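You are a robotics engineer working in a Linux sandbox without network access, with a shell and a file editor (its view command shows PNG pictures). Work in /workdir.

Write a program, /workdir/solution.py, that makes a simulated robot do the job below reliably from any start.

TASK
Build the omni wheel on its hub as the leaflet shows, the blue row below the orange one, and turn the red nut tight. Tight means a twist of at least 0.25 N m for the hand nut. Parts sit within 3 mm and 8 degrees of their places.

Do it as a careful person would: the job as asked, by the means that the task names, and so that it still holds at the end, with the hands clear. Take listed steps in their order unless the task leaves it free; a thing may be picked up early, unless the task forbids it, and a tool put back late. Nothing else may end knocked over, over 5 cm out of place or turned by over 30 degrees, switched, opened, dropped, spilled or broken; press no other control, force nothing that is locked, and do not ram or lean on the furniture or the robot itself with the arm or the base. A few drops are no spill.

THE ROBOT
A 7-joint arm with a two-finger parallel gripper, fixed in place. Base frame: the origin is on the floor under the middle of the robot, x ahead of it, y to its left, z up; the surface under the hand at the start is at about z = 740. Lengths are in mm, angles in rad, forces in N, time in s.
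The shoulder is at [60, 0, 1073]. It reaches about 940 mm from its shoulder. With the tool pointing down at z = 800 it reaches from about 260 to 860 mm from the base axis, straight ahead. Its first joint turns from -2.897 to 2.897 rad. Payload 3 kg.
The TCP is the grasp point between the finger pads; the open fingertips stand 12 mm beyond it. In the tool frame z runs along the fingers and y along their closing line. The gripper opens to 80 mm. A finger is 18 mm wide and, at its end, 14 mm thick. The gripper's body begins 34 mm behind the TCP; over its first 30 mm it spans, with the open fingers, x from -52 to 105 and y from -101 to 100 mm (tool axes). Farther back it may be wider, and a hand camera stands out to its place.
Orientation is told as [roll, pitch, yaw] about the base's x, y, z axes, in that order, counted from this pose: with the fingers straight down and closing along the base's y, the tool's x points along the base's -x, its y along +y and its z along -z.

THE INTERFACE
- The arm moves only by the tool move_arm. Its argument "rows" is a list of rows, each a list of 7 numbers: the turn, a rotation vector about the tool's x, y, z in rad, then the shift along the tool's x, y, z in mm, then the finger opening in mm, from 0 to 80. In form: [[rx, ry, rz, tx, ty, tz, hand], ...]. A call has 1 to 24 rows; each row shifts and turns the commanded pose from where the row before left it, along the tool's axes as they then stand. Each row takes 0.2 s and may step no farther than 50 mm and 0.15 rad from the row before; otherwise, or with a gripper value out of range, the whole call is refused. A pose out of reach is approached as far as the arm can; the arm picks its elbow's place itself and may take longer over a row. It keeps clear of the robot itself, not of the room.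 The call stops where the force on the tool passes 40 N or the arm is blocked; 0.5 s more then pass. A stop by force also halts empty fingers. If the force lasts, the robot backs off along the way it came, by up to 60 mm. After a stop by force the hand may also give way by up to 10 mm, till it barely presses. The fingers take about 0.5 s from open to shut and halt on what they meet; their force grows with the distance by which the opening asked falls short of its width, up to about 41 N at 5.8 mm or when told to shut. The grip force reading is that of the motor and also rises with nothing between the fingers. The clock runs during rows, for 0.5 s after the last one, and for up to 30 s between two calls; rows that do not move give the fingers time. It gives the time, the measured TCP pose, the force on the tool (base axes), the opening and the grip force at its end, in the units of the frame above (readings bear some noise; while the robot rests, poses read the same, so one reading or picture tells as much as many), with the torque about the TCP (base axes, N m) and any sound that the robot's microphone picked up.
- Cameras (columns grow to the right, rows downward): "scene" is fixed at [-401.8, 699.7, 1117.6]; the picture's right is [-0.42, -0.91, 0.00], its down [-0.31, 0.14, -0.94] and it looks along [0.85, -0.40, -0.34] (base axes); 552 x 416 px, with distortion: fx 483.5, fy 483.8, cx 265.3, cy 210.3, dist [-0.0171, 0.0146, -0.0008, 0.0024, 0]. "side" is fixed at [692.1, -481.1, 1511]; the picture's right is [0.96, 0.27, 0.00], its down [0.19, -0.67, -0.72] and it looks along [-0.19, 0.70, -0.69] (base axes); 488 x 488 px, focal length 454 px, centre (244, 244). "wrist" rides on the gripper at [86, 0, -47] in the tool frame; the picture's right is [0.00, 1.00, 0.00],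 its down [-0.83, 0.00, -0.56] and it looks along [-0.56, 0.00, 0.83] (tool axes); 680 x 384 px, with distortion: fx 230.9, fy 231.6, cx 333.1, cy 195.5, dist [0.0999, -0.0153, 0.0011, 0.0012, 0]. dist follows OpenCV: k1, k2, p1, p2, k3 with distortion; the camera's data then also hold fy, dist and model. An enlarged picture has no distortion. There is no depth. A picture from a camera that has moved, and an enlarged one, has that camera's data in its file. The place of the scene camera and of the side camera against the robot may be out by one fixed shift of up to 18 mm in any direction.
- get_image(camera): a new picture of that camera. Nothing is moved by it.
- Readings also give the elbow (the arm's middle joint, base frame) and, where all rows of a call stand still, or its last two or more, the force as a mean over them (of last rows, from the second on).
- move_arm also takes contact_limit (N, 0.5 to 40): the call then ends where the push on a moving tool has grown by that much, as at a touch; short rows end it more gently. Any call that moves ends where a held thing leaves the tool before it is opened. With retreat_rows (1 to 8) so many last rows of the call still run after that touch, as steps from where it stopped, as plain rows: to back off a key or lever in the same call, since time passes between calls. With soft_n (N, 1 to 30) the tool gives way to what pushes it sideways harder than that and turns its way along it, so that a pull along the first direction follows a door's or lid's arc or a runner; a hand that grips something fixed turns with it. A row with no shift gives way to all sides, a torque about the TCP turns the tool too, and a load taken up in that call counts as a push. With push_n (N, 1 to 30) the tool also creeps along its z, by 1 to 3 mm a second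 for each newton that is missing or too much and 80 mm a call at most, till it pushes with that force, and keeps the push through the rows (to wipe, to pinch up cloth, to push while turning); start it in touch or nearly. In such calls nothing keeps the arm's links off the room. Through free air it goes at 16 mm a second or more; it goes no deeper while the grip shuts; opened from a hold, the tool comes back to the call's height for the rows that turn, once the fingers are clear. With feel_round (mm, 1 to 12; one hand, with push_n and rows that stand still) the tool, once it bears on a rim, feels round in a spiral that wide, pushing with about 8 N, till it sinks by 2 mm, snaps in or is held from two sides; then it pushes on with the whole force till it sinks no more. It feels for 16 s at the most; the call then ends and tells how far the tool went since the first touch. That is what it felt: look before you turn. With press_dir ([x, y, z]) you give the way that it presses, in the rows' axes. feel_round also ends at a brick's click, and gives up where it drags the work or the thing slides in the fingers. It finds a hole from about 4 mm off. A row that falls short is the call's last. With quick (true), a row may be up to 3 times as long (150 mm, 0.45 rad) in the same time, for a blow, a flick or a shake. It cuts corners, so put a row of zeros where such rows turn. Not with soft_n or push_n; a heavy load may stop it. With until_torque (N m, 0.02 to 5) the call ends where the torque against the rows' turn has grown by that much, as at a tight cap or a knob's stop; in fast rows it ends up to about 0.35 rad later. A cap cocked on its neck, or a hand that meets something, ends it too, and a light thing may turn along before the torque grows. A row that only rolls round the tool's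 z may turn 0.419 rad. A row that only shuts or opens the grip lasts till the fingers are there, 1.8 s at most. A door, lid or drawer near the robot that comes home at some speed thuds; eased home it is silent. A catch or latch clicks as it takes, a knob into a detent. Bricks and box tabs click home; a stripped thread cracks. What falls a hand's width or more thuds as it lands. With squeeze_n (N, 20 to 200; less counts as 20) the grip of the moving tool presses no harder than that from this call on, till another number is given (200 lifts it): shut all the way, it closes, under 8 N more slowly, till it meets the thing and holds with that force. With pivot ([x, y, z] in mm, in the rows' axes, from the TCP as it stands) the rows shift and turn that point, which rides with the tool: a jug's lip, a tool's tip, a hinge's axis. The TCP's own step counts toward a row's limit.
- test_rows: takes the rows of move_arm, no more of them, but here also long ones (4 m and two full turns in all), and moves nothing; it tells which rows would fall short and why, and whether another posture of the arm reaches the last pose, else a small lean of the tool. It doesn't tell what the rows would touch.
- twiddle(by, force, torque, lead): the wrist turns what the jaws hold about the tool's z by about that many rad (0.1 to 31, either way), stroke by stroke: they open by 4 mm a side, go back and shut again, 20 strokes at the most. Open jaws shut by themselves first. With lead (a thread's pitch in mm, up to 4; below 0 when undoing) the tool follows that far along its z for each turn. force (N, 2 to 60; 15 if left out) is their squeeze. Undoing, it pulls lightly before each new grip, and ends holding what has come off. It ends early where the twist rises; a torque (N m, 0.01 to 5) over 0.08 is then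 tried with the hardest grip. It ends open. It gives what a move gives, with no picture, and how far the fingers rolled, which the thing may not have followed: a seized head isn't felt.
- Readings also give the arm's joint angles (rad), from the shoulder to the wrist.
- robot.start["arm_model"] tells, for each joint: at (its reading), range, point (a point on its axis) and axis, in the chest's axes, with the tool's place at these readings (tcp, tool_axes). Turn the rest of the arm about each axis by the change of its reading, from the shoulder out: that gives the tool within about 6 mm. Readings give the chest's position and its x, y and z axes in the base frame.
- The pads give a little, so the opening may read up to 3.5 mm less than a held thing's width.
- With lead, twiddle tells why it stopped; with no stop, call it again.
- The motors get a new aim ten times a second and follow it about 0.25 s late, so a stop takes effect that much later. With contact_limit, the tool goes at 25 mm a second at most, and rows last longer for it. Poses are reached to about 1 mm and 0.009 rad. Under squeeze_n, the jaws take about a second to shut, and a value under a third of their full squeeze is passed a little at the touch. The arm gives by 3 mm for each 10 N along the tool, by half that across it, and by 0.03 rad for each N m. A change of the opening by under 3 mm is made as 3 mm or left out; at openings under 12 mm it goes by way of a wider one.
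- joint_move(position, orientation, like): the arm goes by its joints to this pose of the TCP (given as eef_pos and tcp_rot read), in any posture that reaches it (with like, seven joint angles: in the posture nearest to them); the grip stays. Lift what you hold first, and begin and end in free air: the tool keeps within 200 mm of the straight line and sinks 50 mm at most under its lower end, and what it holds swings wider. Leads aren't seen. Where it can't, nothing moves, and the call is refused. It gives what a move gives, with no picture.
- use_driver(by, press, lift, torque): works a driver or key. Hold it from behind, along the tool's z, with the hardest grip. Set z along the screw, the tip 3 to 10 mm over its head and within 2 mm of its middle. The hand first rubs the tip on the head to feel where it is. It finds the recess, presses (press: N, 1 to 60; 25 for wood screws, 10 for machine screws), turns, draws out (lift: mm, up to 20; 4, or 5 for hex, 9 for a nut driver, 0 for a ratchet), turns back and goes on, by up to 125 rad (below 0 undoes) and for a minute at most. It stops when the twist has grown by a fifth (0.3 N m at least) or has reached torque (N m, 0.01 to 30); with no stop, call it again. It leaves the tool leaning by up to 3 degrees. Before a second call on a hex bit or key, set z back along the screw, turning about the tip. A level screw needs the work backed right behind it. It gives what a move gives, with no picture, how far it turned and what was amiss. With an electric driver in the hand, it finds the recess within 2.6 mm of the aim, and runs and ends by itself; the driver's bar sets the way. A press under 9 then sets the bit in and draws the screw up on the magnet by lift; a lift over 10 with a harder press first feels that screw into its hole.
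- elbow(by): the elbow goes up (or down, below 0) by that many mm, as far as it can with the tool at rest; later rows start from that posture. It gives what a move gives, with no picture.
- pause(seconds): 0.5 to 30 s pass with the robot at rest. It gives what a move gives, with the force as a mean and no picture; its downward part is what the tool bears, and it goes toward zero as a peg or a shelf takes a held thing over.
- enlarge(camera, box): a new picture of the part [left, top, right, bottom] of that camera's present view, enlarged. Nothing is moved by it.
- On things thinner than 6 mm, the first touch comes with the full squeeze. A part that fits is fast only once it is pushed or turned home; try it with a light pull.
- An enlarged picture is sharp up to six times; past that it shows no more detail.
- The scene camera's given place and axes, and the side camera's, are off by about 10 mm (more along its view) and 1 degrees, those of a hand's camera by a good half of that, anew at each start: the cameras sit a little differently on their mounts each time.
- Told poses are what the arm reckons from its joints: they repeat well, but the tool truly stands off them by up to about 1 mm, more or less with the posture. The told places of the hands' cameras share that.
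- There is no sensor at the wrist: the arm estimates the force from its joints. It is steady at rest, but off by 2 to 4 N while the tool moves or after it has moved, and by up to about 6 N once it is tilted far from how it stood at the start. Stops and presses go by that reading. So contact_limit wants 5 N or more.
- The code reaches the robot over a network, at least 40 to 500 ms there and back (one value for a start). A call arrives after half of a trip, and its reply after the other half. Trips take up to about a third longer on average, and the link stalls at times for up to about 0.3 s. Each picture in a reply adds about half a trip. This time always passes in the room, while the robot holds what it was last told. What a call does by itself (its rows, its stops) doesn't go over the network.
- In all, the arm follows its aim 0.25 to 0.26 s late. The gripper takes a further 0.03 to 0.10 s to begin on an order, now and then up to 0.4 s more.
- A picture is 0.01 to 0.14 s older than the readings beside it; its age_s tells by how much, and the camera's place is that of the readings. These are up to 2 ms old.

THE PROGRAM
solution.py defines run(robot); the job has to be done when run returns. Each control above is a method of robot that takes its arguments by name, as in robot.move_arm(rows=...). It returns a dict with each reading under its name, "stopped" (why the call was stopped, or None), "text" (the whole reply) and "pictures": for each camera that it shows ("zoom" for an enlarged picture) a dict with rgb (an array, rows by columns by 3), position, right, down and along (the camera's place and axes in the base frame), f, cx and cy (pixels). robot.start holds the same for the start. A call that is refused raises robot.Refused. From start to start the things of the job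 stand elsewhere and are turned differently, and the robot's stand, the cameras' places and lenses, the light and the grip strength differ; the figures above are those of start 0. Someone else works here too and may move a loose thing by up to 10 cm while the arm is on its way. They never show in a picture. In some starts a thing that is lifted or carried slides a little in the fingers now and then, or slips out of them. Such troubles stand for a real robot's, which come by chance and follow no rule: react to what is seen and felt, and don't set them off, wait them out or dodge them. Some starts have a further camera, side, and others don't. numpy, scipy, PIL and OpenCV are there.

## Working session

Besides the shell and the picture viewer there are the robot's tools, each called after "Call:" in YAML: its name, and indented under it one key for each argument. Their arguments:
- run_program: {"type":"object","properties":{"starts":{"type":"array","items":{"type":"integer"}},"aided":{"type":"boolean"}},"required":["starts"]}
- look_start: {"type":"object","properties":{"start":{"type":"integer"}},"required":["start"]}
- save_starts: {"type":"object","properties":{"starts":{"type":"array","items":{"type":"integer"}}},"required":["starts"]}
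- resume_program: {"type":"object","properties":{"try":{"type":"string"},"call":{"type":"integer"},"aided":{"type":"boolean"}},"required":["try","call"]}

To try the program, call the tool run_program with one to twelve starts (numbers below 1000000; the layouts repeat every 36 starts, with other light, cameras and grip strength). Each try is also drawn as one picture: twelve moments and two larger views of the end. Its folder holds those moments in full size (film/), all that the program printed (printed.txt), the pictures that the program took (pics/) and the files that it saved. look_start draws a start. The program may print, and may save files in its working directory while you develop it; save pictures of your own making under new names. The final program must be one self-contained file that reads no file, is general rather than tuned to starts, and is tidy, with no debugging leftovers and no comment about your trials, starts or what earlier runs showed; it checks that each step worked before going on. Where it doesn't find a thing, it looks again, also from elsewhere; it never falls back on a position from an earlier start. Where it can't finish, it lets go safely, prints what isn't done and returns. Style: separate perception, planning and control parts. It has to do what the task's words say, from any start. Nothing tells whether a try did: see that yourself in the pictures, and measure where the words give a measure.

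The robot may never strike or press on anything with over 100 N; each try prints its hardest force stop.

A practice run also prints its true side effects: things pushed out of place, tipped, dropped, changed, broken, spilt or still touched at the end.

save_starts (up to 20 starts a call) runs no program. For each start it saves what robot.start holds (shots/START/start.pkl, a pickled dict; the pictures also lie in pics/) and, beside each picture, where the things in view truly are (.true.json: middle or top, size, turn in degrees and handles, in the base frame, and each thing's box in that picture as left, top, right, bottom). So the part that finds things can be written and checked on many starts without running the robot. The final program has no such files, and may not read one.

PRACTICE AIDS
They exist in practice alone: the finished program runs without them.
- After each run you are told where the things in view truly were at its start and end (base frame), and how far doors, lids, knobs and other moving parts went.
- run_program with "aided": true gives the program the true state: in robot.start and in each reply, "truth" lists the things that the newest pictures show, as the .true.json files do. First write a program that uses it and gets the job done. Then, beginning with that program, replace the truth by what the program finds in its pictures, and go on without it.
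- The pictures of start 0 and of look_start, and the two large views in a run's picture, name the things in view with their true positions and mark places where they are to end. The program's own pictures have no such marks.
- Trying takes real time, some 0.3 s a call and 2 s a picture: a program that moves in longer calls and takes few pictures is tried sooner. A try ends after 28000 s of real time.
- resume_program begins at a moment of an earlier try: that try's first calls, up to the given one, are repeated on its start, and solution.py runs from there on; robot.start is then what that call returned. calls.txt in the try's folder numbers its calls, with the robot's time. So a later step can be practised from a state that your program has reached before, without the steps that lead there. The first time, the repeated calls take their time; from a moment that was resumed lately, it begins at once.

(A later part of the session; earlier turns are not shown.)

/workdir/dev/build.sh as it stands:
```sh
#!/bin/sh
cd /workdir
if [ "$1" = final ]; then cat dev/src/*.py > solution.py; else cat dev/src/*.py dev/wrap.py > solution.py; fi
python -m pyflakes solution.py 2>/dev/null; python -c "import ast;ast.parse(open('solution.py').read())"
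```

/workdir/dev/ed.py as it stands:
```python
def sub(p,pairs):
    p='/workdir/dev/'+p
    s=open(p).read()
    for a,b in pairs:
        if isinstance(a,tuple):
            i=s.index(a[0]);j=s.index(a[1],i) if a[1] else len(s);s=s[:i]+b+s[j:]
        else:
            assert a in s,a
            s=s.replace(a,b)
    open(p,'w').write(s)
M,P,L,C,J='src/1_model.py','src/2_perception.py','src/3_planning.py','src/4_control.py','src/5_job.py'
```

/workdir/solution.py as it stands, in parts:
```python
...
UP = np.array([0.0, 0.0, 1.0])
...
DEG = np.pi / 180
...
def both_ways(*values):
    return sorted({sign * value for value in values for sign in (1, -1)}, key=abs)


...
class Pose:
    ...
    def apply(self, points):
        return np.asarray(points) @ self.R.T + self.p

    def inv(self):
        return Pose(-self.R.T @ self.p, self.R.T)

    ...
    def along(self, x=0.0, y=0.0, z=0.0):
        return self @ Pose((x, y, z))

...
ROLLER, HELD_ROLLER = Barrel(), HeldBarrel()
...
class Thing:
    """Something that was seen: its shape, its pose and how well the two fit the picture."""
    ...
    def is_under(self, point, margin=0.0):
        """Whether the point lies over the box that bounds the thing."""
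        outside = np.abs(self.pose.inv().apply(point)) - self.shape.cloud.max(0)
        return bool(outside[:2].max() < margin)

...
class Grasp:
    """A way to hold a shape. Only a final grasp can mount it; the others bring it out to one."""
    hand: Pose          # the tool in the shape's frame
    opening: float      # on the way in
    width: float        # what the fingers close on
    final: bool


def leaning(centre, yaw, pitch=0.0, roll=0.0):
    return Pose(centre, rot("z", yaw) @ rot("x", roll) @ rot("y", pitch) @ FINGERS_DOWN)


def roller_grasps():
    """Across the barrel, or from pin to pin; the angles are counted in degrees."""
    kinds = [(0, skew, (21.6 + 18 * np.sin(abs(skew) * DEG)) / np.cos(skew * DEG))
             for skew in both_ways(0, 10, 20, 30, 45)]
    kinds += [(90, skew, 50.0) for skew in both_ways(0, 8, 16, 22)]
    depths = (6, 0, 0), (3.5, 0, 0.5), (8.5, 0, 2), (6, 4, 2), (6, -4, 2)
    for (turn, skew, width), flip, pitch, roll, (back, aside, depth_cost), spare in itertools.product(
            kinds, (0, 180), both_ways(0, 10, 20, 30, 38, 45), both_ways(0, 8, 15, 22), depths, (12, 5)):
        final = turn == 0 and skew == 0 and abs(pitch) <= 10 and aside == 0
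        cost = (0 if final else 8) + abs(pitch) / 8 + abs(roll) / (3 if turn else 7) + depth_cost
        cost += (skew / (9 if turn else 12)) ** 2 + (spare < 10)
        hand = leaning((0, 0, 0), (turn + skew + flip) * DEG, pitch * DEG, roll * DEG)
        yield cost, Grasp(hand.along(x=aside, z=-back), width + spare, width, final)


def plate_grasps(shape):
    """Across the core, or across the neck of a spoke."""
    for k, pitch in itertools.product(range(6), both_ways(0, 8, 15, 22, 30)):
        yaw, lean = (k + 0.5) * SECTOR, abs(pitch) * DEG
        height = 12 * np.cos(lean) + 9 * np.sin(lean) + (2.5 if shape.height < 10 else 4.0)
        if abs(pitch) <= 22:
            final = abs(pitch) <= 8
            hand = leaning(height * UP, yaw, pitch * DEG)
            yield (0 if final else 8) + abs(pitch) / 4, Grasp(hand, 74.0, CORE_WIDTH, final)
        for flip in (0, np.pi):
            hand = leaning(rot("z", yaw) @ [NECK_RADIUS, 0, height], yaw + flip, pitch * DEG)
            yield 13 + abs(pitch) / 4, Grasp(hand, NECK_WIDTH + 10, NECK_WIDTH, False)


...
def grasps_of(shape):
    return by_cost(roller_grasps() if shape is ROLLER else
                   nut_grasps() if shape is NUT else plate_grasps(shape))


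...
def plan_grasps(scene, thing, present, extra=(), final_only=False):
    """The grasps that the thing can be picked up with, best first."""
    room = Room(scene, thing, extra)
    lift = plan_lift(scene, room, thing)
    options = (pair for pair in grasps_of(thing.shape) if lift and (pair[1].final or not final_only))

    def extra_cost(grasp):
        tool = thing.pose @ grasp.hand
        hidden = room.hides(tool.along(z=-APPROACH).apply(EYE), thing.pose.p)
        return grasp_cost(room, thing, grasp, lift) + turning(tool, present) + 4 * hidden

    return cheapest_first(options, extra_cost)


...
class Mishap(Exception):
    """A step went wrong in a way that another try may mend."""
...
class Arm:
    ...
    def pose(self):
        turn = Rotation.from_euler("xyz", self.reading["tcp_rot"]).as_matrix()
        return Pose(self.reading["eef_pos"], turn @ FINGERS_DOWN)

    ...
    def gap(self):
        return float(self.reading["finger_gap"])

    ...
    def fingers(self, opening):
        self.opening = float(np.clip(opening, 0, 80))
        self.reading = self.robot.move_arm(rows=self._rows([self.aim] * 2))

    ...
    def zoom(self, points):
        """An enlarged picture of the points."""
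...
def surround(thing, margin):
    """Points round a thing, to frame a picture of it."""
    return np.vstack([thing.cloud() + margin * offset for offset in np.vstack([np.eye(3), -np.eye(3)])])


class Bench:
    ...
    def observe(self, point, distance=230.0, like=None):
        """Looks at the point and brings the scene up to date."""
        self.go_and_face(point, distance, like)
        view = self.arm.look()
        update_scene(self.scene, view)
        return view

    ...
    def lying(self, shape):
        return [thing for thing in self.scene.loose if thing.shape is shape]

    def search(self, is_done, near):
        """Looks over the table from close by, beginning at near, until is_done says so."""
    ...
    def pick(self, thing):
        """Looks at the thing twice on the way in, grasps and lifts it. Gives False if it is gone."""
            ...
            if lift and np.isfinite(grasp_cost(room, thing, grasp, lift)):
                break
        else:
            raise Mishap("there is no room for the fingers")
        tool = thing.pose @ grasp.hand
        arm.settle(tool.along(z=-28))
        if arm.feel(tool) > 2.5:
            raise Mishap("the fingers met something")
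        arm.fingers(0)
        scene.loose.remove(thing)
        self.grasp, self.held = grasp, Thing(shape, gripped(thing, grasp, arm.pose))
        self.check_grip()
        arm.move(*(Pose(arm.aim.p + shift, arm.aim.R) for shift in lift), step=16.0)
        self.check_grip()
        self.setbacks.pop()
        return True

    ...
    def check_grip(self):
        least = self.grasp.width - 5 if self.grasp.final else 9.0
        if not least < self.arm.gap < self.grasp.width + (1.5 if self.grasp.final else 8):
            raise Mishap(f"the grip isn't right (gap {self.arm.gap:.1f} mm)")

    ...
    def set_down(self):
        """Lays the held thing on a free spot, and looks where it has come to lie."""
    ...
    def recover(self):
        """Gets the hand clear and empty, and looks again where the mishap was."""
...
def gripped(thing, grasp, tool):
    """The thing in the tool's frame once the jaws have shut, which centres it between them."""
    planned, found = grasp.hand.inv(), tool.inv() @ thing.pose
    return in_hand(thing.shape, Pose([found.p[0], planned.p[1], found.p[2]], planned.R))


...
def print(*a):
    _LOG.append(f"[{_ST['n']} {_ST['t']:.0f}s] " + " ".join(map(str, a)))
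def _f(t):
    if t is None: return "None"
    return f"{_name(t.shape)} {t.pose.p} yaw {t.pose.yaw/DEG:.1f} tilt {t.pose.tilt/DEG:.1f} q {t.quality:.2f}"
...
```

```bash
cd /workdir && cat > dev/e36.py <<'EOF'
from ed import *
sub(L,[('''    width: float        # what the fingers close on
    final: bool
''','''    width: float        # what the fingers close on
    final: bool
    swings: bool = False    # whether the shutting fingers turn it across their line
'''),
(('def roller_grasps():','def plate_grasps'),'''def roller_grasps():
    """Across the barrel, from pin to pin, or on the barrel's ends above the pins; in degrees."""
    kinds = [(0, skew, (21.6 + 18 * np.sin(abs(skew) * DEG)) / np.cos(skew * DEG))
             for skew in both_ways(0, 10, 20, 30)]
    kinds += [(90, skew, 50.0) for skew in both_ways(0, 8, 16, 22)]
    depths = (6, 0, 0), (3.5, 0, 0.5), (8.5, 0, 2), (6, 4, 2), (6, -4, 2)
    for (turn, skew, width), flip, pitch, roll, (back, aside, depth_cost), spare in itertools.product(
            kinds, (0, 180), both_ways(0, 10, 20, 30, 38, 45), both_ways(0, 8, 15, 22), depths, (12, 5)):
        final = turn == 0 and skew == 0 and abs(pitch) <= 10 and aside == 0
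        cost = (0 if final else 8) + abs(pitch) / 8 + abs(roll) / (3 if turn else 7) + depth_cost
        cost += (skew / (9 if turn else 12)) ** 2 + (spare < 10)
        hand = leaning((0, 0, 0), (turn + skew + flip) * DEG, pitch * DEG, roll * DEG)
        yield cost, Grasp(hand.along(x=aside, z=-back), width + spare, width, final, skew and not turn)
    for turn in (90, 270):
        yield -10, Grasp(leaning(15.8 * UP, turn * DEG), 48.0, 37.8, False)


'''),
('''    options = (pair for pair in grasps_of(thing.shape) if lift and (pair[1].final or not final_only))
''','''    railed = scene.rack is not None and scene.rack.is_under(thing.pose.p)
    options = ((cost, grasp) for cost, grasp in grasps_of(thing.shape)
               if lift and (grasp.final or not final_only) and not (railed and grasp.swings))
'''),
])
sub(J,[('''        arm.fingers(0)
        scene.loose.remove(thing)
        self.grasp, self.held = grasp, Thing(shape, gripped(thing, grasp, arm.pose))
        self.check_grip()
''','''        arm.fingers(0)
        if not grasp.fits(arm.gap):
            arm.fingers(grasp.opening)
            raise Mishap("the fingers didn't get hold of the part")
        scene.loose.remove(thing)
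        self.grasp, self.held = grasp, Thing(shape, gripped(thing, grasp, arm.pose))
'''),
('''        least = self.grasp.width - 5 if self.grasp.final else 9.0
        if not least < self.arm.gap < self.grasp.width + (1.5 if self.grasp.final else 8):
''','''        if not self.grasp.fits(self.arm.gap):
''')])
sub(L,[('''turn it across their line
''','''turn it across their line

    def fits(self, gap):
        """Whether the shut fingers can have the thing between them as planned, at this gap."""
        if self.final:
            return self.width - 5 < gap < self.width + 1.5
        return 9.0 < gap < self.width + 8
''')])
EOF
python dev/e36.py
cat > dev/xrack.py <<'EOF'

def _racktest(a):
    b, sc = a.bench, a.scene
    b.search(a.has_all_parts, sc.rack.pose.p)
    print("rollers", len(b.lying(ROLLER)))
    for t in [t for t in b.lying(ROLLER) if sc.rack.is_under(t.pose.p)]:
        print("RACKROLLER", (sc.rack.pose.inv() @ t.pose).p, (sc.rack.pose.inv() @ t.pose).yaw / DEG, _f(sc.rack))
        try:
            if b.pick(t):
                b.arm.zoom(b.arm.pose.apply(surround(b.held, 20)))
                b.set_down()
        except Mishap as m:
            print("Trying", m); b.recover()
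    b.observe(sc.rack.pose.p); print(_f(sc.rack))
_old_steps = _steps
_steps = lambda a: _old_steps(a)[:1] + [("rack", lambda: _racktest(a))]
EOF
sh dev/build.sh && cat dev/xrack.py >> solution.py
```

```text
(no output)
```

Call:
run_program:
  starts: [13,31,10,11,2,17]

```text
start 13: the program ran to its end; ended at 98 s after 69 calls; force stops 0; side effects: none; picture: runs/021_start13/film.png
truly, at the start (base frame, mm): slotted carrier middle [177.0, 431.0, 747.0], turned 86.0 degrees; wheel roller middle [277.0, 318.0, 751.0], turned -131.0 degrees; wheel roller middle [359.0, 310.0, 751.0], turned 106.0 degrees; wheel roller middle [562.0, 155.0, 755.0], turned 80.0 degrees; wheel roller middle [572.0, 374.0, 751.0], turned -50.0 degrees; wheel roller middle [542.0, 14.0, 751.0], turned -94.0 degrees; wheel roller middle [579.0, 437.0, 751.0], turned 123.0 degrees; plain cover middle [67.0, 664.0, 744.0], turned 145.0 degrees; slotted carrier middle [351.0, 571.0, 747.0], turned -63.0 degrees; wheel roller middle [388.0, 181.0, 751.0], turned -164.0 degrees; wheel roller middle [454.0, 130.0, 751.0], turned 153.0 degrees; wheel roller middle [787.0, 173.0, 751.0], turned -169.0 degrees; wheel roller middle [487.0, 56.0, 751.0], turned 34.0 degrees; wheel roller middle [795.0, 46.0, 751.0], turned 128.0 degrees; wheel roller middle [428.0, 257.0, 751.0], turned 48.0 degrees; plain cover middle [251.0, 752.0, 744.0], turned -52.0 degrees
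truly, at the end (base frame, mm): slotted carrier middle [177.0, 430.0, 747.0], turned 86.0 degrees; wheel roller middle [277.0, 318.0, 751.0], turned -131.0 degrees; wheel roller middle [359.0, 310.0, 751.0], turned 106.0 degrees; wheel roller middle [694.0, 48.0, 751.0], turned 45.0 degrees; wheel roller middle [572.0, 374.0, 751.0], turned -50.0 degrees; wheel roller middle [542.0, 14.0, 751.0], turned -94.0 degrees; wheel roller middle [579.0, 437.0, 751.0], turned 123.0 degrees; plain cover middle [67.0, 664.0, 744.0], turned 145.0 degrees; slotted carrier middle [351.0, 571.0, 747.0], turned -63.0 degrees; wheel roller middle [388.0, 181.0, 751.0], turned -164.0 degrees; wheel roller middle [454.0, 130.0, 751.0], turned 153.0 degrees; wheel roller middle [787.0, 173.0, 751.0], turned -169.0 degrees; wheel roller middle [487.0, 56.0, 751.0], turned 34.0 degrees; wheel roller middle [795.0, 46.0, 751.0], turned 128.0 degrees; wheel roller middle [428.0, 257.0, 751.0], turned 48.0 degrees; plain cover middle [251.0, 752.0, 744.0], turned -52.0 degrees
[69 98s] The wheel is built and its nut is tight.

start 31: the program ran to its end; ended at 121 s after 70 calls; force stops 0; side effects: none; picture: runs/021_start31/film.png
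truly, at the start (base frame, mm): slotted carrier middle [182.0, 458.0, 747.0], turned -46.0 degrees; wheel roller middle [428.0, 286.0, 751.0], turned 108.0 degrees; wheel roller middle [337.0, 210.0, 751.0], turned 170.0 degrees; wheel roller middle [483.0, 472.0, 751.0], turned -81.0 degrees; wheel roller middle [261.0, 281.0, 751.0], turned -130.0 degrees; wheel roller middle [404.0, 148.0, 751.0], turned 102.0 degrees; wheel roller middle [588.0, 50.0, 751.0], turned -154.0 degrees; plain cover middle [16.0, 576.0, 744.0], turned -175.0 degrees; slotted carrier middle [348.0, 577.0, 747.0], turned 70.0 degrees; wheel roller middle [302.0, 356.0, 751.0], turned -169.0 degrees; wheel roller middle [594.0, -32.0, 751.0], turned -90.0 degrees; wheel roller middle [339.0, 305.0, 751.0], turned 44.0 degrees; wheel roller middle [479.0, 192.0, 755.0], turned -103.0 degrees; wheel roller middle [738.0, 126.0, 751.0], turned -82.0 degrees; wheel roller middle [649.0, 401.0, 751.0], turned 115.0 degrees; plain cover middle [153.0, 757.0, 744.0], turned 180.0 degrees
truly, at the end (base frame, mm): slotted carrier middle [182.0, 458.0, 747.0], turned -46.0 degrees; wheel roller middle [428.0, 286.0, 751.0], turned 108.0 degrees; wheel roller middle [337.0, 210.0, 751.0], turned 170.0 degrees; wheel roller middle [483.0, 472.0, 751.0], turned -81.0 degrees; wheel roller middle [261.0, 281.0, 751.0], turned -130.0 degrees; wheel roller middle [404.0, 148.0, 751.0], turned 102.0 degrees; wheel roller middle [588.0, 50.0, 751.0], turned -154.0 degrees; plain cover middle [16.0, 576.0, 744.0], turned -175.0 degrees; slotted carrier middle [348.0, 577.0, 747.0], turned 70.0 degrees; wheel roller middle [302.0, 356.0, 751.0], turned -169.0 degrees; wheel roller middle [594.0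, -32.0, 751.0], turned -90.0 degrees; wheel roller middle [339.0, 305.0, 751.0], turned 44.0 degrees; wheel roller middle [205.0, 621.0, 751.0], turned -44.0 degrees; wheel roller middle [738.0, 126.0, 751.0], turned -82.0 degrees; wheel roller middle [649.0, 401.0, 751.0], turned 115.0 degrees; plain cover middle [153.0, 757.0, 744.0], turned 180.0 degrees
[70 120s] The wheel is built and its nut is tight.

start 10: the program ran to its end; ended at 136 s after 93 calls; force stops 0; side effects: none; picture: runs/021_start10/film.png
truly, at the start (base frame, mm): slotted carrier middle [345.0, 260.0, 747.0], turned -117.0 degrees; wheel roller middle [610.0, 358.0, 751.0], turned 130.0 degrees; wheel roller middle [730.0, 263.0, 751.0], turned -155.0 degrees; wheel roller middle [501.0, 54.0, 751.0], turned -175.0 degrees; wheel roller middle [655.0, 83.0, 755.0], turned 11.0 degrees; wheel roller middle [425.0, 135.0, 751.0], turned -24.0 degrees; wheel roller middle [677.0, -20.0, 751.0], turned 135.0 degrees; plain cover middle [188.0, 582.0, 744.0], turned -137.0 degrees; slotted carrier middle [398.0, 495.0, 747.0], turned -62.0 degrees; wheel roller middle [857.0, 262.0, 751.0], turned -36.0 degrees; wheel roller middle [576.0, 429.0, 751.0], turned 19.0 degrees; wheel roller middle [516.0, 240.0, 751.0], turned 25.0 degrees; wheel roller middle [866.0, 48.0, 751.0], turned 59.0 degrees; wheel roller middle [659.0, 192.0, 755.0], turned -132.0 degrees; wheel roller middle [598.0, -53.0, 751.0], turned -32.0 degrees; plain cover middle [362.0, 744.0, 744.0], turned 44.0 degrees
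truly, at the end (base frame, mm): slotted carrier middle [345.0, 260.0, 747.0], turned -117.0 degrees; wheel roller middle [610.0, 358.0, 751.0], turned 130.0 degrees; wheel roller middle [730.0, 263.0, 751.0], turned -155.0 degrees; wheel roller middle [501.0, 54.0, 751.0], turned -175.0 degrees; wheel roller middle [258.0, 430.0, 751.0], turned 46.0 degrees; wheel roller middle [425.0, 135.0, 751.0], turned -24.0 degrees; wheel roller middle [677.0, -20.0, 751.0], turned 135.0 degrees; plain cover middle [188.0, 582.0, 744.0], turned -137.0 degrees; slotted carrier middle [398.0, 495.0, 747.0], turned -62.0 degrees; wheel roller middle [857.0, 262.0, 751.0], turned -36.0 degrees; wheel roller middle [576.0, 429.0, 751.0], turned 19.0 degrees; wheel roller middle [516.0, 240.0, 751.0], turned 25.0 degrees; wheel roller middle [866.0, 48.0, 751.0], turned 59.0 degrees; wheel roller middle [756.0, 46.0, 751.0], turned -135.0 degrees; wheel roller middle [598.0, -53.0, 751.0], turned -32.0 degrees; plain cover middle [362.0, 744.0, 744.0], turned 44.0 degrees
[93 136s] The wheel is built and its nut is tight.

start 11: the program ran to its end; ended at 128 s after 85 calls; force stops 0; side effects: none; picture: runs/021_start11/film.png
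truly, at the start (base frame, mm): slotted carrier middle [504.0, -16.0, 747.0], turned 96.0 degrees; wheel roller middle [885.0, -329.0, 751.0], turned 90.0 degrees; wheel roller middle [432.0, -353.0, 751.0], turned 108.0 degrees; wheel roller middle [738.0, -216.0, 751.0], turned 22.0 degrees; wheel roller middle [717.0, -30.0, 751.0], turned -110.0 degrees; wheel roller middle [559.0, -522.0, 751.0], turned 20.0 degrees; wheel roller middle [717.0, -363.0, 751.0], turned -165.0 degrees; plain cover middle [528.0, 388.0, 744.0], turned -23.0 degrees; slotted carrier middle [712.0, 184.0, 747.0], turned -92.0 degrees; wheel roller middle [626.0, -117.0, 752.0], turned -111.0 degrees; wheel roller middle [506.0, -216.0, 755.0], turned 47.0 degrees; wheel roller middle [708.0, -442.0, 751.0], turned -115.0 degrees; wheel roller middle [636.0, -458.0, 751.0], turned -137.0 degrees; wheel roller middle [745.0, -98.0, 751.0], turned 18.0 degrees; wheel roller middle [437.0, -239.0, 751.0], turned -1.0 degrees; plain cover middle [746.0, 397.0, 744.0], turned 149.0 degrees
truly, at the end (base frame, mm): slotted carrier middle [505.0, -16.0, 747.0], turned 96.0 degrees; wheel roller middle [885.0, -329.0, 751.0], turned 90.0 degrees; wheel roller middle [432.0, -353.0, 751.0], turned 108.0 degrees; wheel roller middle [738.0, -216.0, 751.0], turned 22.0 degrees; wheel roller middle [717.0, -30.0, 751.0], turned -110.0 degrees; wheel roller middle [559.0, -522.0, 751.0], turned 20.0 degrees; wheel roller middle [717.0, -363.0, 751.0], turned -165.0 degrees; plain cover middle [528.0, 388.0, 744.0], turned -23.0 degrees; slotted carrier middle [712.0, 184.0, 747.0], turned -92.0 degrees; wheel roller middle [626.0, -117.0, 752.0], turned -111.0 degrees; wheel roller middle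 [526.0, 144.0, 751.0], turned 89.0 degrees; wheel roller middle [708.0, -442.0, 751.0], turned -115.0 degrees; wheel roller middle [636.0, -458.0, 751.0], turned -137.0 degrees; wheel roller middle [745.0, -98.0, 751.0], turned 18.0 degrees; wheel roller middle [437.0, -239.0, 751.0], turned -1.0 degrees; plain cover middle [746.0, 397.0, 744.0], turned 149.0 degrees
[85 127s] The wheel is built and its nut is tight.

start 2: the program ran to its end; ended at 164 s after 114 calls; force stops 0; side effects: none; picture: runs/021_start2/film.png
truly, at the start (base frame, mm): slotted carrier middle [215.0, 469.0, 747.0], turned -114.0 degrees; wheel roller middle [361.0, 284.0, 751.0], turned -165.0 degrees; wheel roller middle [529.0, 512.0, 751.0], turned 152.0 degrees; wheel roller middle [609.0, 71.0, 751.0], turned -169.0 degrees; wheel roller middle [498.0, 145.0, 751.0], turned 154.0 degrees; wheel roller middle [776.0, 82.0, 751.0], turned -180.0 degrees; wheel roller middle [533.0, 214.0, 755.0], turned 55.0 degrees; plain cover middle [34.0, 678.0, 744.0], turned -24.0 degrees; slotted carrier middle [351.0, 617.0, 747.0], turned -41.0 degrees; wheel roller middle [399.0, 379.0, 751.0], turned 149.0 degrees; wheel roller middle [695.0, 271.0, 755.0], turned 63.0 degrees; wheel roller middle [467.0, 231.0, 753.0], turned -131.0 degrees; wheel roller middle [784.0, 325.0, 751.0], turned 136.0 degrees; wheel roller middle [569.0, 118.0, 751.0], turned -102.0 degrees; wheel roller middle [410.0, 201.0, 751.0], turned 159.0 degrees; plain cover middle [199.0, 820.0, 744.0], turned -144.0 degrees
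truly, at the end (base frame, mm): slotted carrier middle [215.0, 469.0, 747.0], turned -114.0 degrees; wheel roller middle [361.0, 284.0, 751.0], turned -165.0 degrees; wheel roller middle [529.0, 512.0, 751.0], turned 152.0 degrees; wheel roller middle [609.0, 71.0, 751.0], turned -169.0 degrees; wheel roller middle [498.0, 145.0, 751.0], turned 154.0 degrees; wheel roller middle [776.0, 82.0, 751.0], turned -180.0 degrees; wheel roller middle [197.0, 620.0, 751.0], turned 90.0 degrees; plain cover middle [34.0, 678.0, 744.0], turned -24.0 degrees; slotted carrier middle [351.0, 617.0, 747.0], turned -41.0 degrees; wheel roller middle [399.0, 379.0, 751.0], turned 149.0 degrees; wheel roller middle [675.0, 120.0, 751.0], turned 45.0 degrees; wheel roller middle [466.0, 230.0, 753.0], turned -131.0 degrees; wheel roller middle [784.0, 325.0, 751.0], turned 136.0 degrees; wheel roller middle [569.0, 118.0, 751.0], turned -101.0 degrees; wheel roller middle [410.0, 201.0, 751.0], turned 159.0 degrees; plain cover middle [199.0, 820.0, 744.0], turned -144.0 degrees
[114 164s] The wheel is built and its nut is tight.

start 17: the program ran to its end; ended at 104 s after 67 calls; force stops 0; side effects: none; picture: runs/021_start17/film.png
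truly, at the start (base frame, mm): slotted carrier middle [168.0, 436.0, 747.0], turned 116.0 degrees; wheel roller middle [369.0, 176.0, 751.0], turned -88.0 degrees; wheel roller middle [520.0, 292.0, 755.0], turned -118.0 degrees; wheel roller middle [327.0, 368.0, 751.0], turned 167.0 degrees; wheel roller middle [444.0, 505.0, 751.0], turned -93.0 degrees; wheel roller middle [720.0, 320.0, 751.0], turned 135.0 degrees; wheel roller middle [582.0, 1.0, 751.0], turned 67.0 degrees; plain cover middle [52.0, 643.0, 744.0], turned 130.0 degrees; slotted carrier middle [282.0, 596.0, 747.0], turned -49.0 degrees; wheel roller middle [427.0, 111.0, 751.0], turned 173.0 degrees; wheel roller middle [662.0, 378.0, 751.0], turned -106.0 degrees; wheel roller middle [389.0, 296.0, 751.0], turned -165.0 degrees; wheel roller middle [836.0, 99.0, 751.0], turned 173.0 degrees; wheel roller middle [295.0, 267.0, 751.0], turned -142.0 degrees; wheel roller middle [484.0, 358.0, 751.0], turned -117.0 degrees; plain cover middle [184.0, 793.0, 744.0], turned 71.0 degrees
truly, at the end (base frame, mm): slotted carrier middle [169.0, 436.0, 747.0], turned 116.0 degrees; wheel roller middle [369.0, 176.0, 751.0], turned -88.0 degrees; wheel roller middle [676.0, 99.0, 751.0], turned -135.0 degrees; wheel roller middle [327.0, 368.0, 751.0], turned 167.0 degrees; wheel roller middle [444.0, 505.0, 751.0], turned -93.0 degrees; wheel roller middle [720.0, 320.0, 751.0], turned 135.0 degrees; wheel roller middle [582.0, 1.0, 751.0], turned 67.0 degrees; plain cover middle [52.0, 643.0, 744.0], turned 130.0 degrees; slotted carrier middle [282.0, 596.0, 747.0], turned -49.0 degrees; wheel roller middle [427.0, 111.0, 751.0], turned 173.0 degrees; wheel roller middle [662.0, 378.0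, 751.0], turned -106.0 degrees; wheel roller middle [389.0, 296.0, 751.0], turned -165.0 degrees; wheel roller middle [836.0, 99.0, 751.0], turned 173.0 degrees; wheel roller middle [295.0, 267.0, 751.0], turned -142.0 degrees; wheel roller middle [484.0, 358.0, 751.0], turned -117.0 degrees; plain cover middle [184.0, 793.0, 744.0], turned 71.0 degrees
[67 104s] The wheel is built and its nut is tight.
```

```bash
cd /workdir && for s in 13 31 10 11 2 17; do echo == $s; sed -n '/STEP 1/,$p' runs/021_start$s/log.txt | cut -c1-230; done
```

```text
== 13
[47 73s] STEP 1 rack cpu 23
[47 73s] rollers 12
[47 73s] RACKROLLER [-41.4  -1.2  14.9] 35.71036704857655 rack [589.9 184.1 740.4] yaw 44.8 tilt 0.0 q 0.89
[53 81s]  measured roller [562.2 154.8 755.4] yaw 80.0 tilt 0.1 q 0.67
[55 84s]   feel short 0.2 [562.1 155.  771.3] [0.3, 1.9, 1.1]
[57 87s]  picked final=False gap 36.7 open 48 tilt 0 hand [ 0.   0.  15.8] yaw 90
[61 92s]   feel short 0.4 [694.1  48.5 767.6] [0.3, 1.7, 2.0]
[63 94s]  released roller [694.1  48.4 751.8] yaw 44.9 tilt 0.2 q 0.00
[69 98s] rack [589.6 186.9 740.4] yaw 44.8 tilt 0.2 q 0.78
[69 98s] The wheel is built and its nut is tight.
[69 98s] cpu 25
== 31
[45 84s] STEP 1 rack cpu 22
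[45 84s] rollers 12
[45 84s] RACKROLLER [-87.9  63.2  14.9] 33.35264223276566 rack [585.7 209.7 740.4] yaw 45.5 tilt 0.0 q 0.83
[51 94s]  measured roller [478.7 192.5 755.3] yaw 77.0 tilt 2.3 q 0.67
[54 96s]  measured roller [478.8 192.6 755.2] yaw 77.3 tilt 1.6 q 0.67
[56 100s]   feel short 1.1 [479.7 193.4 761.3] [-0.1, -1.0, 2.3]
[58 103s]  picked final=False gap 47.1 open 62 tilt 2 hand [0. 0. 6.] yaw 74
[62 111s]   feel short 1.0 [206.1 620.9 758.2] [-0.2, -1.5, 2.1]
[64 114s]  released roller [205.8 620.7 752. ] yaw 135.0 tilt 0.1 q 0.00
[70 120s] rack [585.  210.4 740.4] yaw 45.5 tilt 0.1 q 0.78
[70 120s] The wheel is built and its nut is tight.
[70 120s] cpu 24
== 10
[44 73s] STEP 1 rack cpu 22
[47 78s] rollers 12
[47 78s] RACKROLLER [53.5  5.  14.9] 3.38295521274572 rack [623.8 150.4 740.6] yaw 44.7 tilt 0.0 q 0.86
[53 85s]  measured roller [658.2 193.  755.5] yaw 48.1 tilt 0.0 q 0.62
[57 90s]   feel short 0.2 [658.3 192.9 771.1] [0.6, 0.1, -0.3]
[59 94s]  picked final=False gap 36.8 open 48 tilt 1 hand [ 0.   0.  15.8] yaw 90
[63 100s]   feel short 1.9 [755.9  46.6 768.3] [1.4, 0.6, -0.2]
[65 102s]  released roller [755.9  46.7 752.7] yaw 45.0 tilt 0.3 q 0.00
[68 104s] RACKROLLER [-26.9 -68.9  14.7] -34.72319438236848 rack [624.9 152.8 740.6] yaw 44.8 tilt 0.1 q 0.79
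[74 110s]  measured roller [654.6  84.7 755.3] yaw 9.4 tilt 1.9 q 0.78
[77 114s]  measured roller [654.5  84.7 755.4] yaw 9.3 tilt 1.6 q 0.77
[79 118s]   feel short 0.7 [654.3  85.2 761.8] [1.2, 1.0, 0.2]
[81 121s]  picked final=False gap 46.2 open 55 tilt 2 hand [0. 0. 6.] yaw 112
[85 127s]   feel short 0.8 [255.1 429.2 758.6] [-1.3, 0.8, -0.6]
[87 130s]  released roller [255.6 429.  752.2] yaw 44.8 tilt 0.4 q 0.00
[93 136s] rack [625.3 152.4 740.6] yaw 44.8 tilt 0.2 q 0.85
[93 136s] The wheel is built and its nut is tight.
[93 136s] cpu 31
== 11
[46 78s] STEP 1 rack cpu 21
[58 93s] rollers 12
[58 93s] RACKROLLER [-92.8  68.3  15. ] 48.24062121780924 rack [ 599.2 -286.2  740.6] yaw -0.5 tilt 0.2 q 0.87
[64 99s]  measured roller [ 506.2 -215.7  755.5] yaw 47.1 tilt 2.2 q 0.73
[67 104s]  measured roller [ 505.9 -216.3  755.3] yaw 46.7 tilt 2.2 q 0.79
[71 109s]   feel short 0.4 [ 505.9 -213.3  763.3] [-1.7, 2.7, 1.7]
[73 112s]  picked final=True gap 19.6 open 34 tilt 19 hand [1.5 2.2 8.1] yaw 177
[77 118s]   feel short 0.6 [529.5 145.5 760.1] [-0.8, 1.8, 0.8]
[79 121s]  released roller [529.5 143.7 751.6] yaw 90.0 tilt 0.4 q 0.00
[85 127s] rack [ 599.3 -284.6  740.6] yaw -0.5 tilt 0.1 q 0.77
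[85 127s] The wheel is built and its nut is tight.
[85 127s] cpu 27
== 2
[44 72s] STEP 1 rack cpu 22
[73 116s] rollers 12
[73 116s] RACKROLLER [-70.7   9.   14.9] 10.418025624133094 rack [589.6 258.6 740.7] yaw 45.7 tilt 0.1 q 0.90
[79 121s]  measured roller [533.4 214.1 755.6] yaw 55.2 tilt 2.3 q 0.91
[81 125s]   feel short 0.2 [532.9 213.7 771.5] [-1.8, -0.5, 1.7]
[83 128s]  picked final=False gap 36.9 open 48 tilt 2 hand [ 0.   0.  15.8] yaw 90
[87 134s]   feel short 0.5 [195.9 621.5 768.4] [-2.1, -0.5, 1.2]
[89 136s]  released roller [196.1 621.5 752.5] yaw 89.9 tilt 0.2 q 0.00
[92 138s] RACKROLLER [ 79.8 -67.2  14.8] 16.963797159561157 rack [588.9 258.7 740.7] yaw 45.8 tilt 0.1 q 0.75
[98 146s]  measured roller [693.3 269.9 755.9] yaw 63.2 tilt 2.2 q 0.80
[100 150s]   feel short 0.7 [693.2 269.9 772. ] [-1.7, -0.1, -0.3]
[102 153s]  picked final=False gap 36.9 open 48 tilt 2 hand [ 0.   0.  15.8] yaw 90
[106 157s]   feel short 0.7 [675.2 121.7 768.5] [-0.7, 0.1, 2.2]
[108 160s]  released roller [675.3 121.6 752.4] yaw 44.9 tilt 0.2 q 0.00
[114 164s] rack [588.9 258.  740.7] yaw 45.7 tilt 0.2 q 0.79
[114 164s] The wheel is built and its nut is tight.
[114 164s] cpu 33
== 17
[45 77s] STEP 1 rack cpu 22
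[45 77s] rollers 12
[45 77s] RACKROLLER [24.2 75.4 14.9] 17.705256845920662 rack [555.4 224.  740.6] yaw 45.1 tilt 0.0 q 0.75
[51 85s]  measured roller [519.7 292.9 755.4] yaw 62.3 tilt 0.8 q 0.69
[53 89s]   feel short 0.8 [519.6 293.3 770.7] [0.7, -0.2, 0.2]
[55 92s]  picked final=False gap 36.7 open 48 tilt 1 hand [ 0.   0.  15.8] yaw -90
[59 97s]   feel short 0.5 [676.6 100.8 767.1] [1.7, -1.2, -0.1]
[61 99s]  released roller [676.7 100.7 752. ] yaw 44.9 tilt 0.3 q 0.00
[67 104s] rack [555.4 224.2 740.6] yaw 45.2 tilt 0.2 q 0.79
[67 104s] The wheel is built and its nut is tight.
[67 104s] cpu 25
```

```bash
cd /workdir && python - <<'EOF'
import sys; sys.path.insert(0,'dev')
from ed import *
sub(L,[('''    for turn in (90, 270):
        yield -10, Grasp(leaning(15.8 * UP, turn * DEG), 48.0, 37.8, False)
''','''    for turn, roll, spare in itertools.product((90, 270), both_ways(0, 2), (10, 5)):
        hand = leaning(15.8 * UP, turn * DEG, 0.0, roll * DEG)
        yield 10 + abs(roll) / 4 + (spare < 10), Grasp(hand, 37.8 + spare, 37.8, False)
''')])
EOF
sh dev/build.sh; python dev/t35.py
```

```text
runs/020_start10 448 [(0.76, array([-4.79,  4.98, -3.  ])), (0.54, array([ 8.22, -6.72, -3.  ])), (0.4, array([22.29,  2.77, -3.  ])), (0.35, array([-10.76,  21.42,  -3.  ])), (0.35, array([ -8.22, -12.69,  -3.  ])), (0.33, array([-22.46,   8.42,  -3.  ])), (0.31, array([ 9.28, 14.47, -3.  ]))]
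     [-2.89  5.63 -0.1 ] [-3.45  5.46 -0.1 ] 17.366965887686778 0.3333333333333333
     [-5.9   6.64 -0.1 ] [-7.08  8.55 -0.11] 33.116845375950106 0.3484848484848485
     [-6.25  7.58 -0.1 ] [-7.49  8.31 -0.11] 32.55029000868929 0.328125
     [-2.65  6.13 -0.1 ] [-3.41  5.46 -0.11] 17.61954725442308 0.35555555555555557
  from truth [-0.94  0.69 -0.11] 0.6777777777777778
runs/019_start0 88 [(0.73, array([-1.37,  1.68, -3.  ])), (0.64, array([ -2.25, -15.27,  -3.  ]))]
  from truth [-0.19  0.23 -0.12] 0.9
runs/020_start25 98 [(0.61, array([-0.66,  5.95, -7.  ])), (0.54, array([-18.62,   4.7 ,  -7.  ])), (0.49, array([17.29,  7.21, -7.  ]))]
     [-0.66  5.95 -0.1 ] [-0.42  4.9  -0.1 ] 1.8586637544010494 0.6153846153846154
     [27.27  7.91 -0.1 ] [27.34  7.43 -0.1 ] 5.192201253302513 0.4935064935064935
  from truth [-0.17  0.48 -0.1 ] 0.6
runs/020_start28 50 [(0.6, array([-6.6 , -1.43, -7.  ])), (0.52, array([ 8.69,  7.06, -7.  ]))]
  from truth [ 0.71  0.77 -0.11] 0.7532467532467533
runs/019_start25 75 [(0.61, array([-3.65,  0.5 , -7.  ])), (0.46, array([-21.82,   2.24,  -7.  ])), (0.46, array([14.31,  1.76, -7.  ]))]
     [ 0.2   2.78 -0.1 ] [-0.57  2.02 -0.11] 4.632387359480071 0.6301369863013698
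     [26.14  4.59 -0.1 ] [25.89  3.78 -0.1 ] 0.966299371767925 0.375
  from truth [-0.51  1.98 -0.1 ] 0.6575342465753424
```

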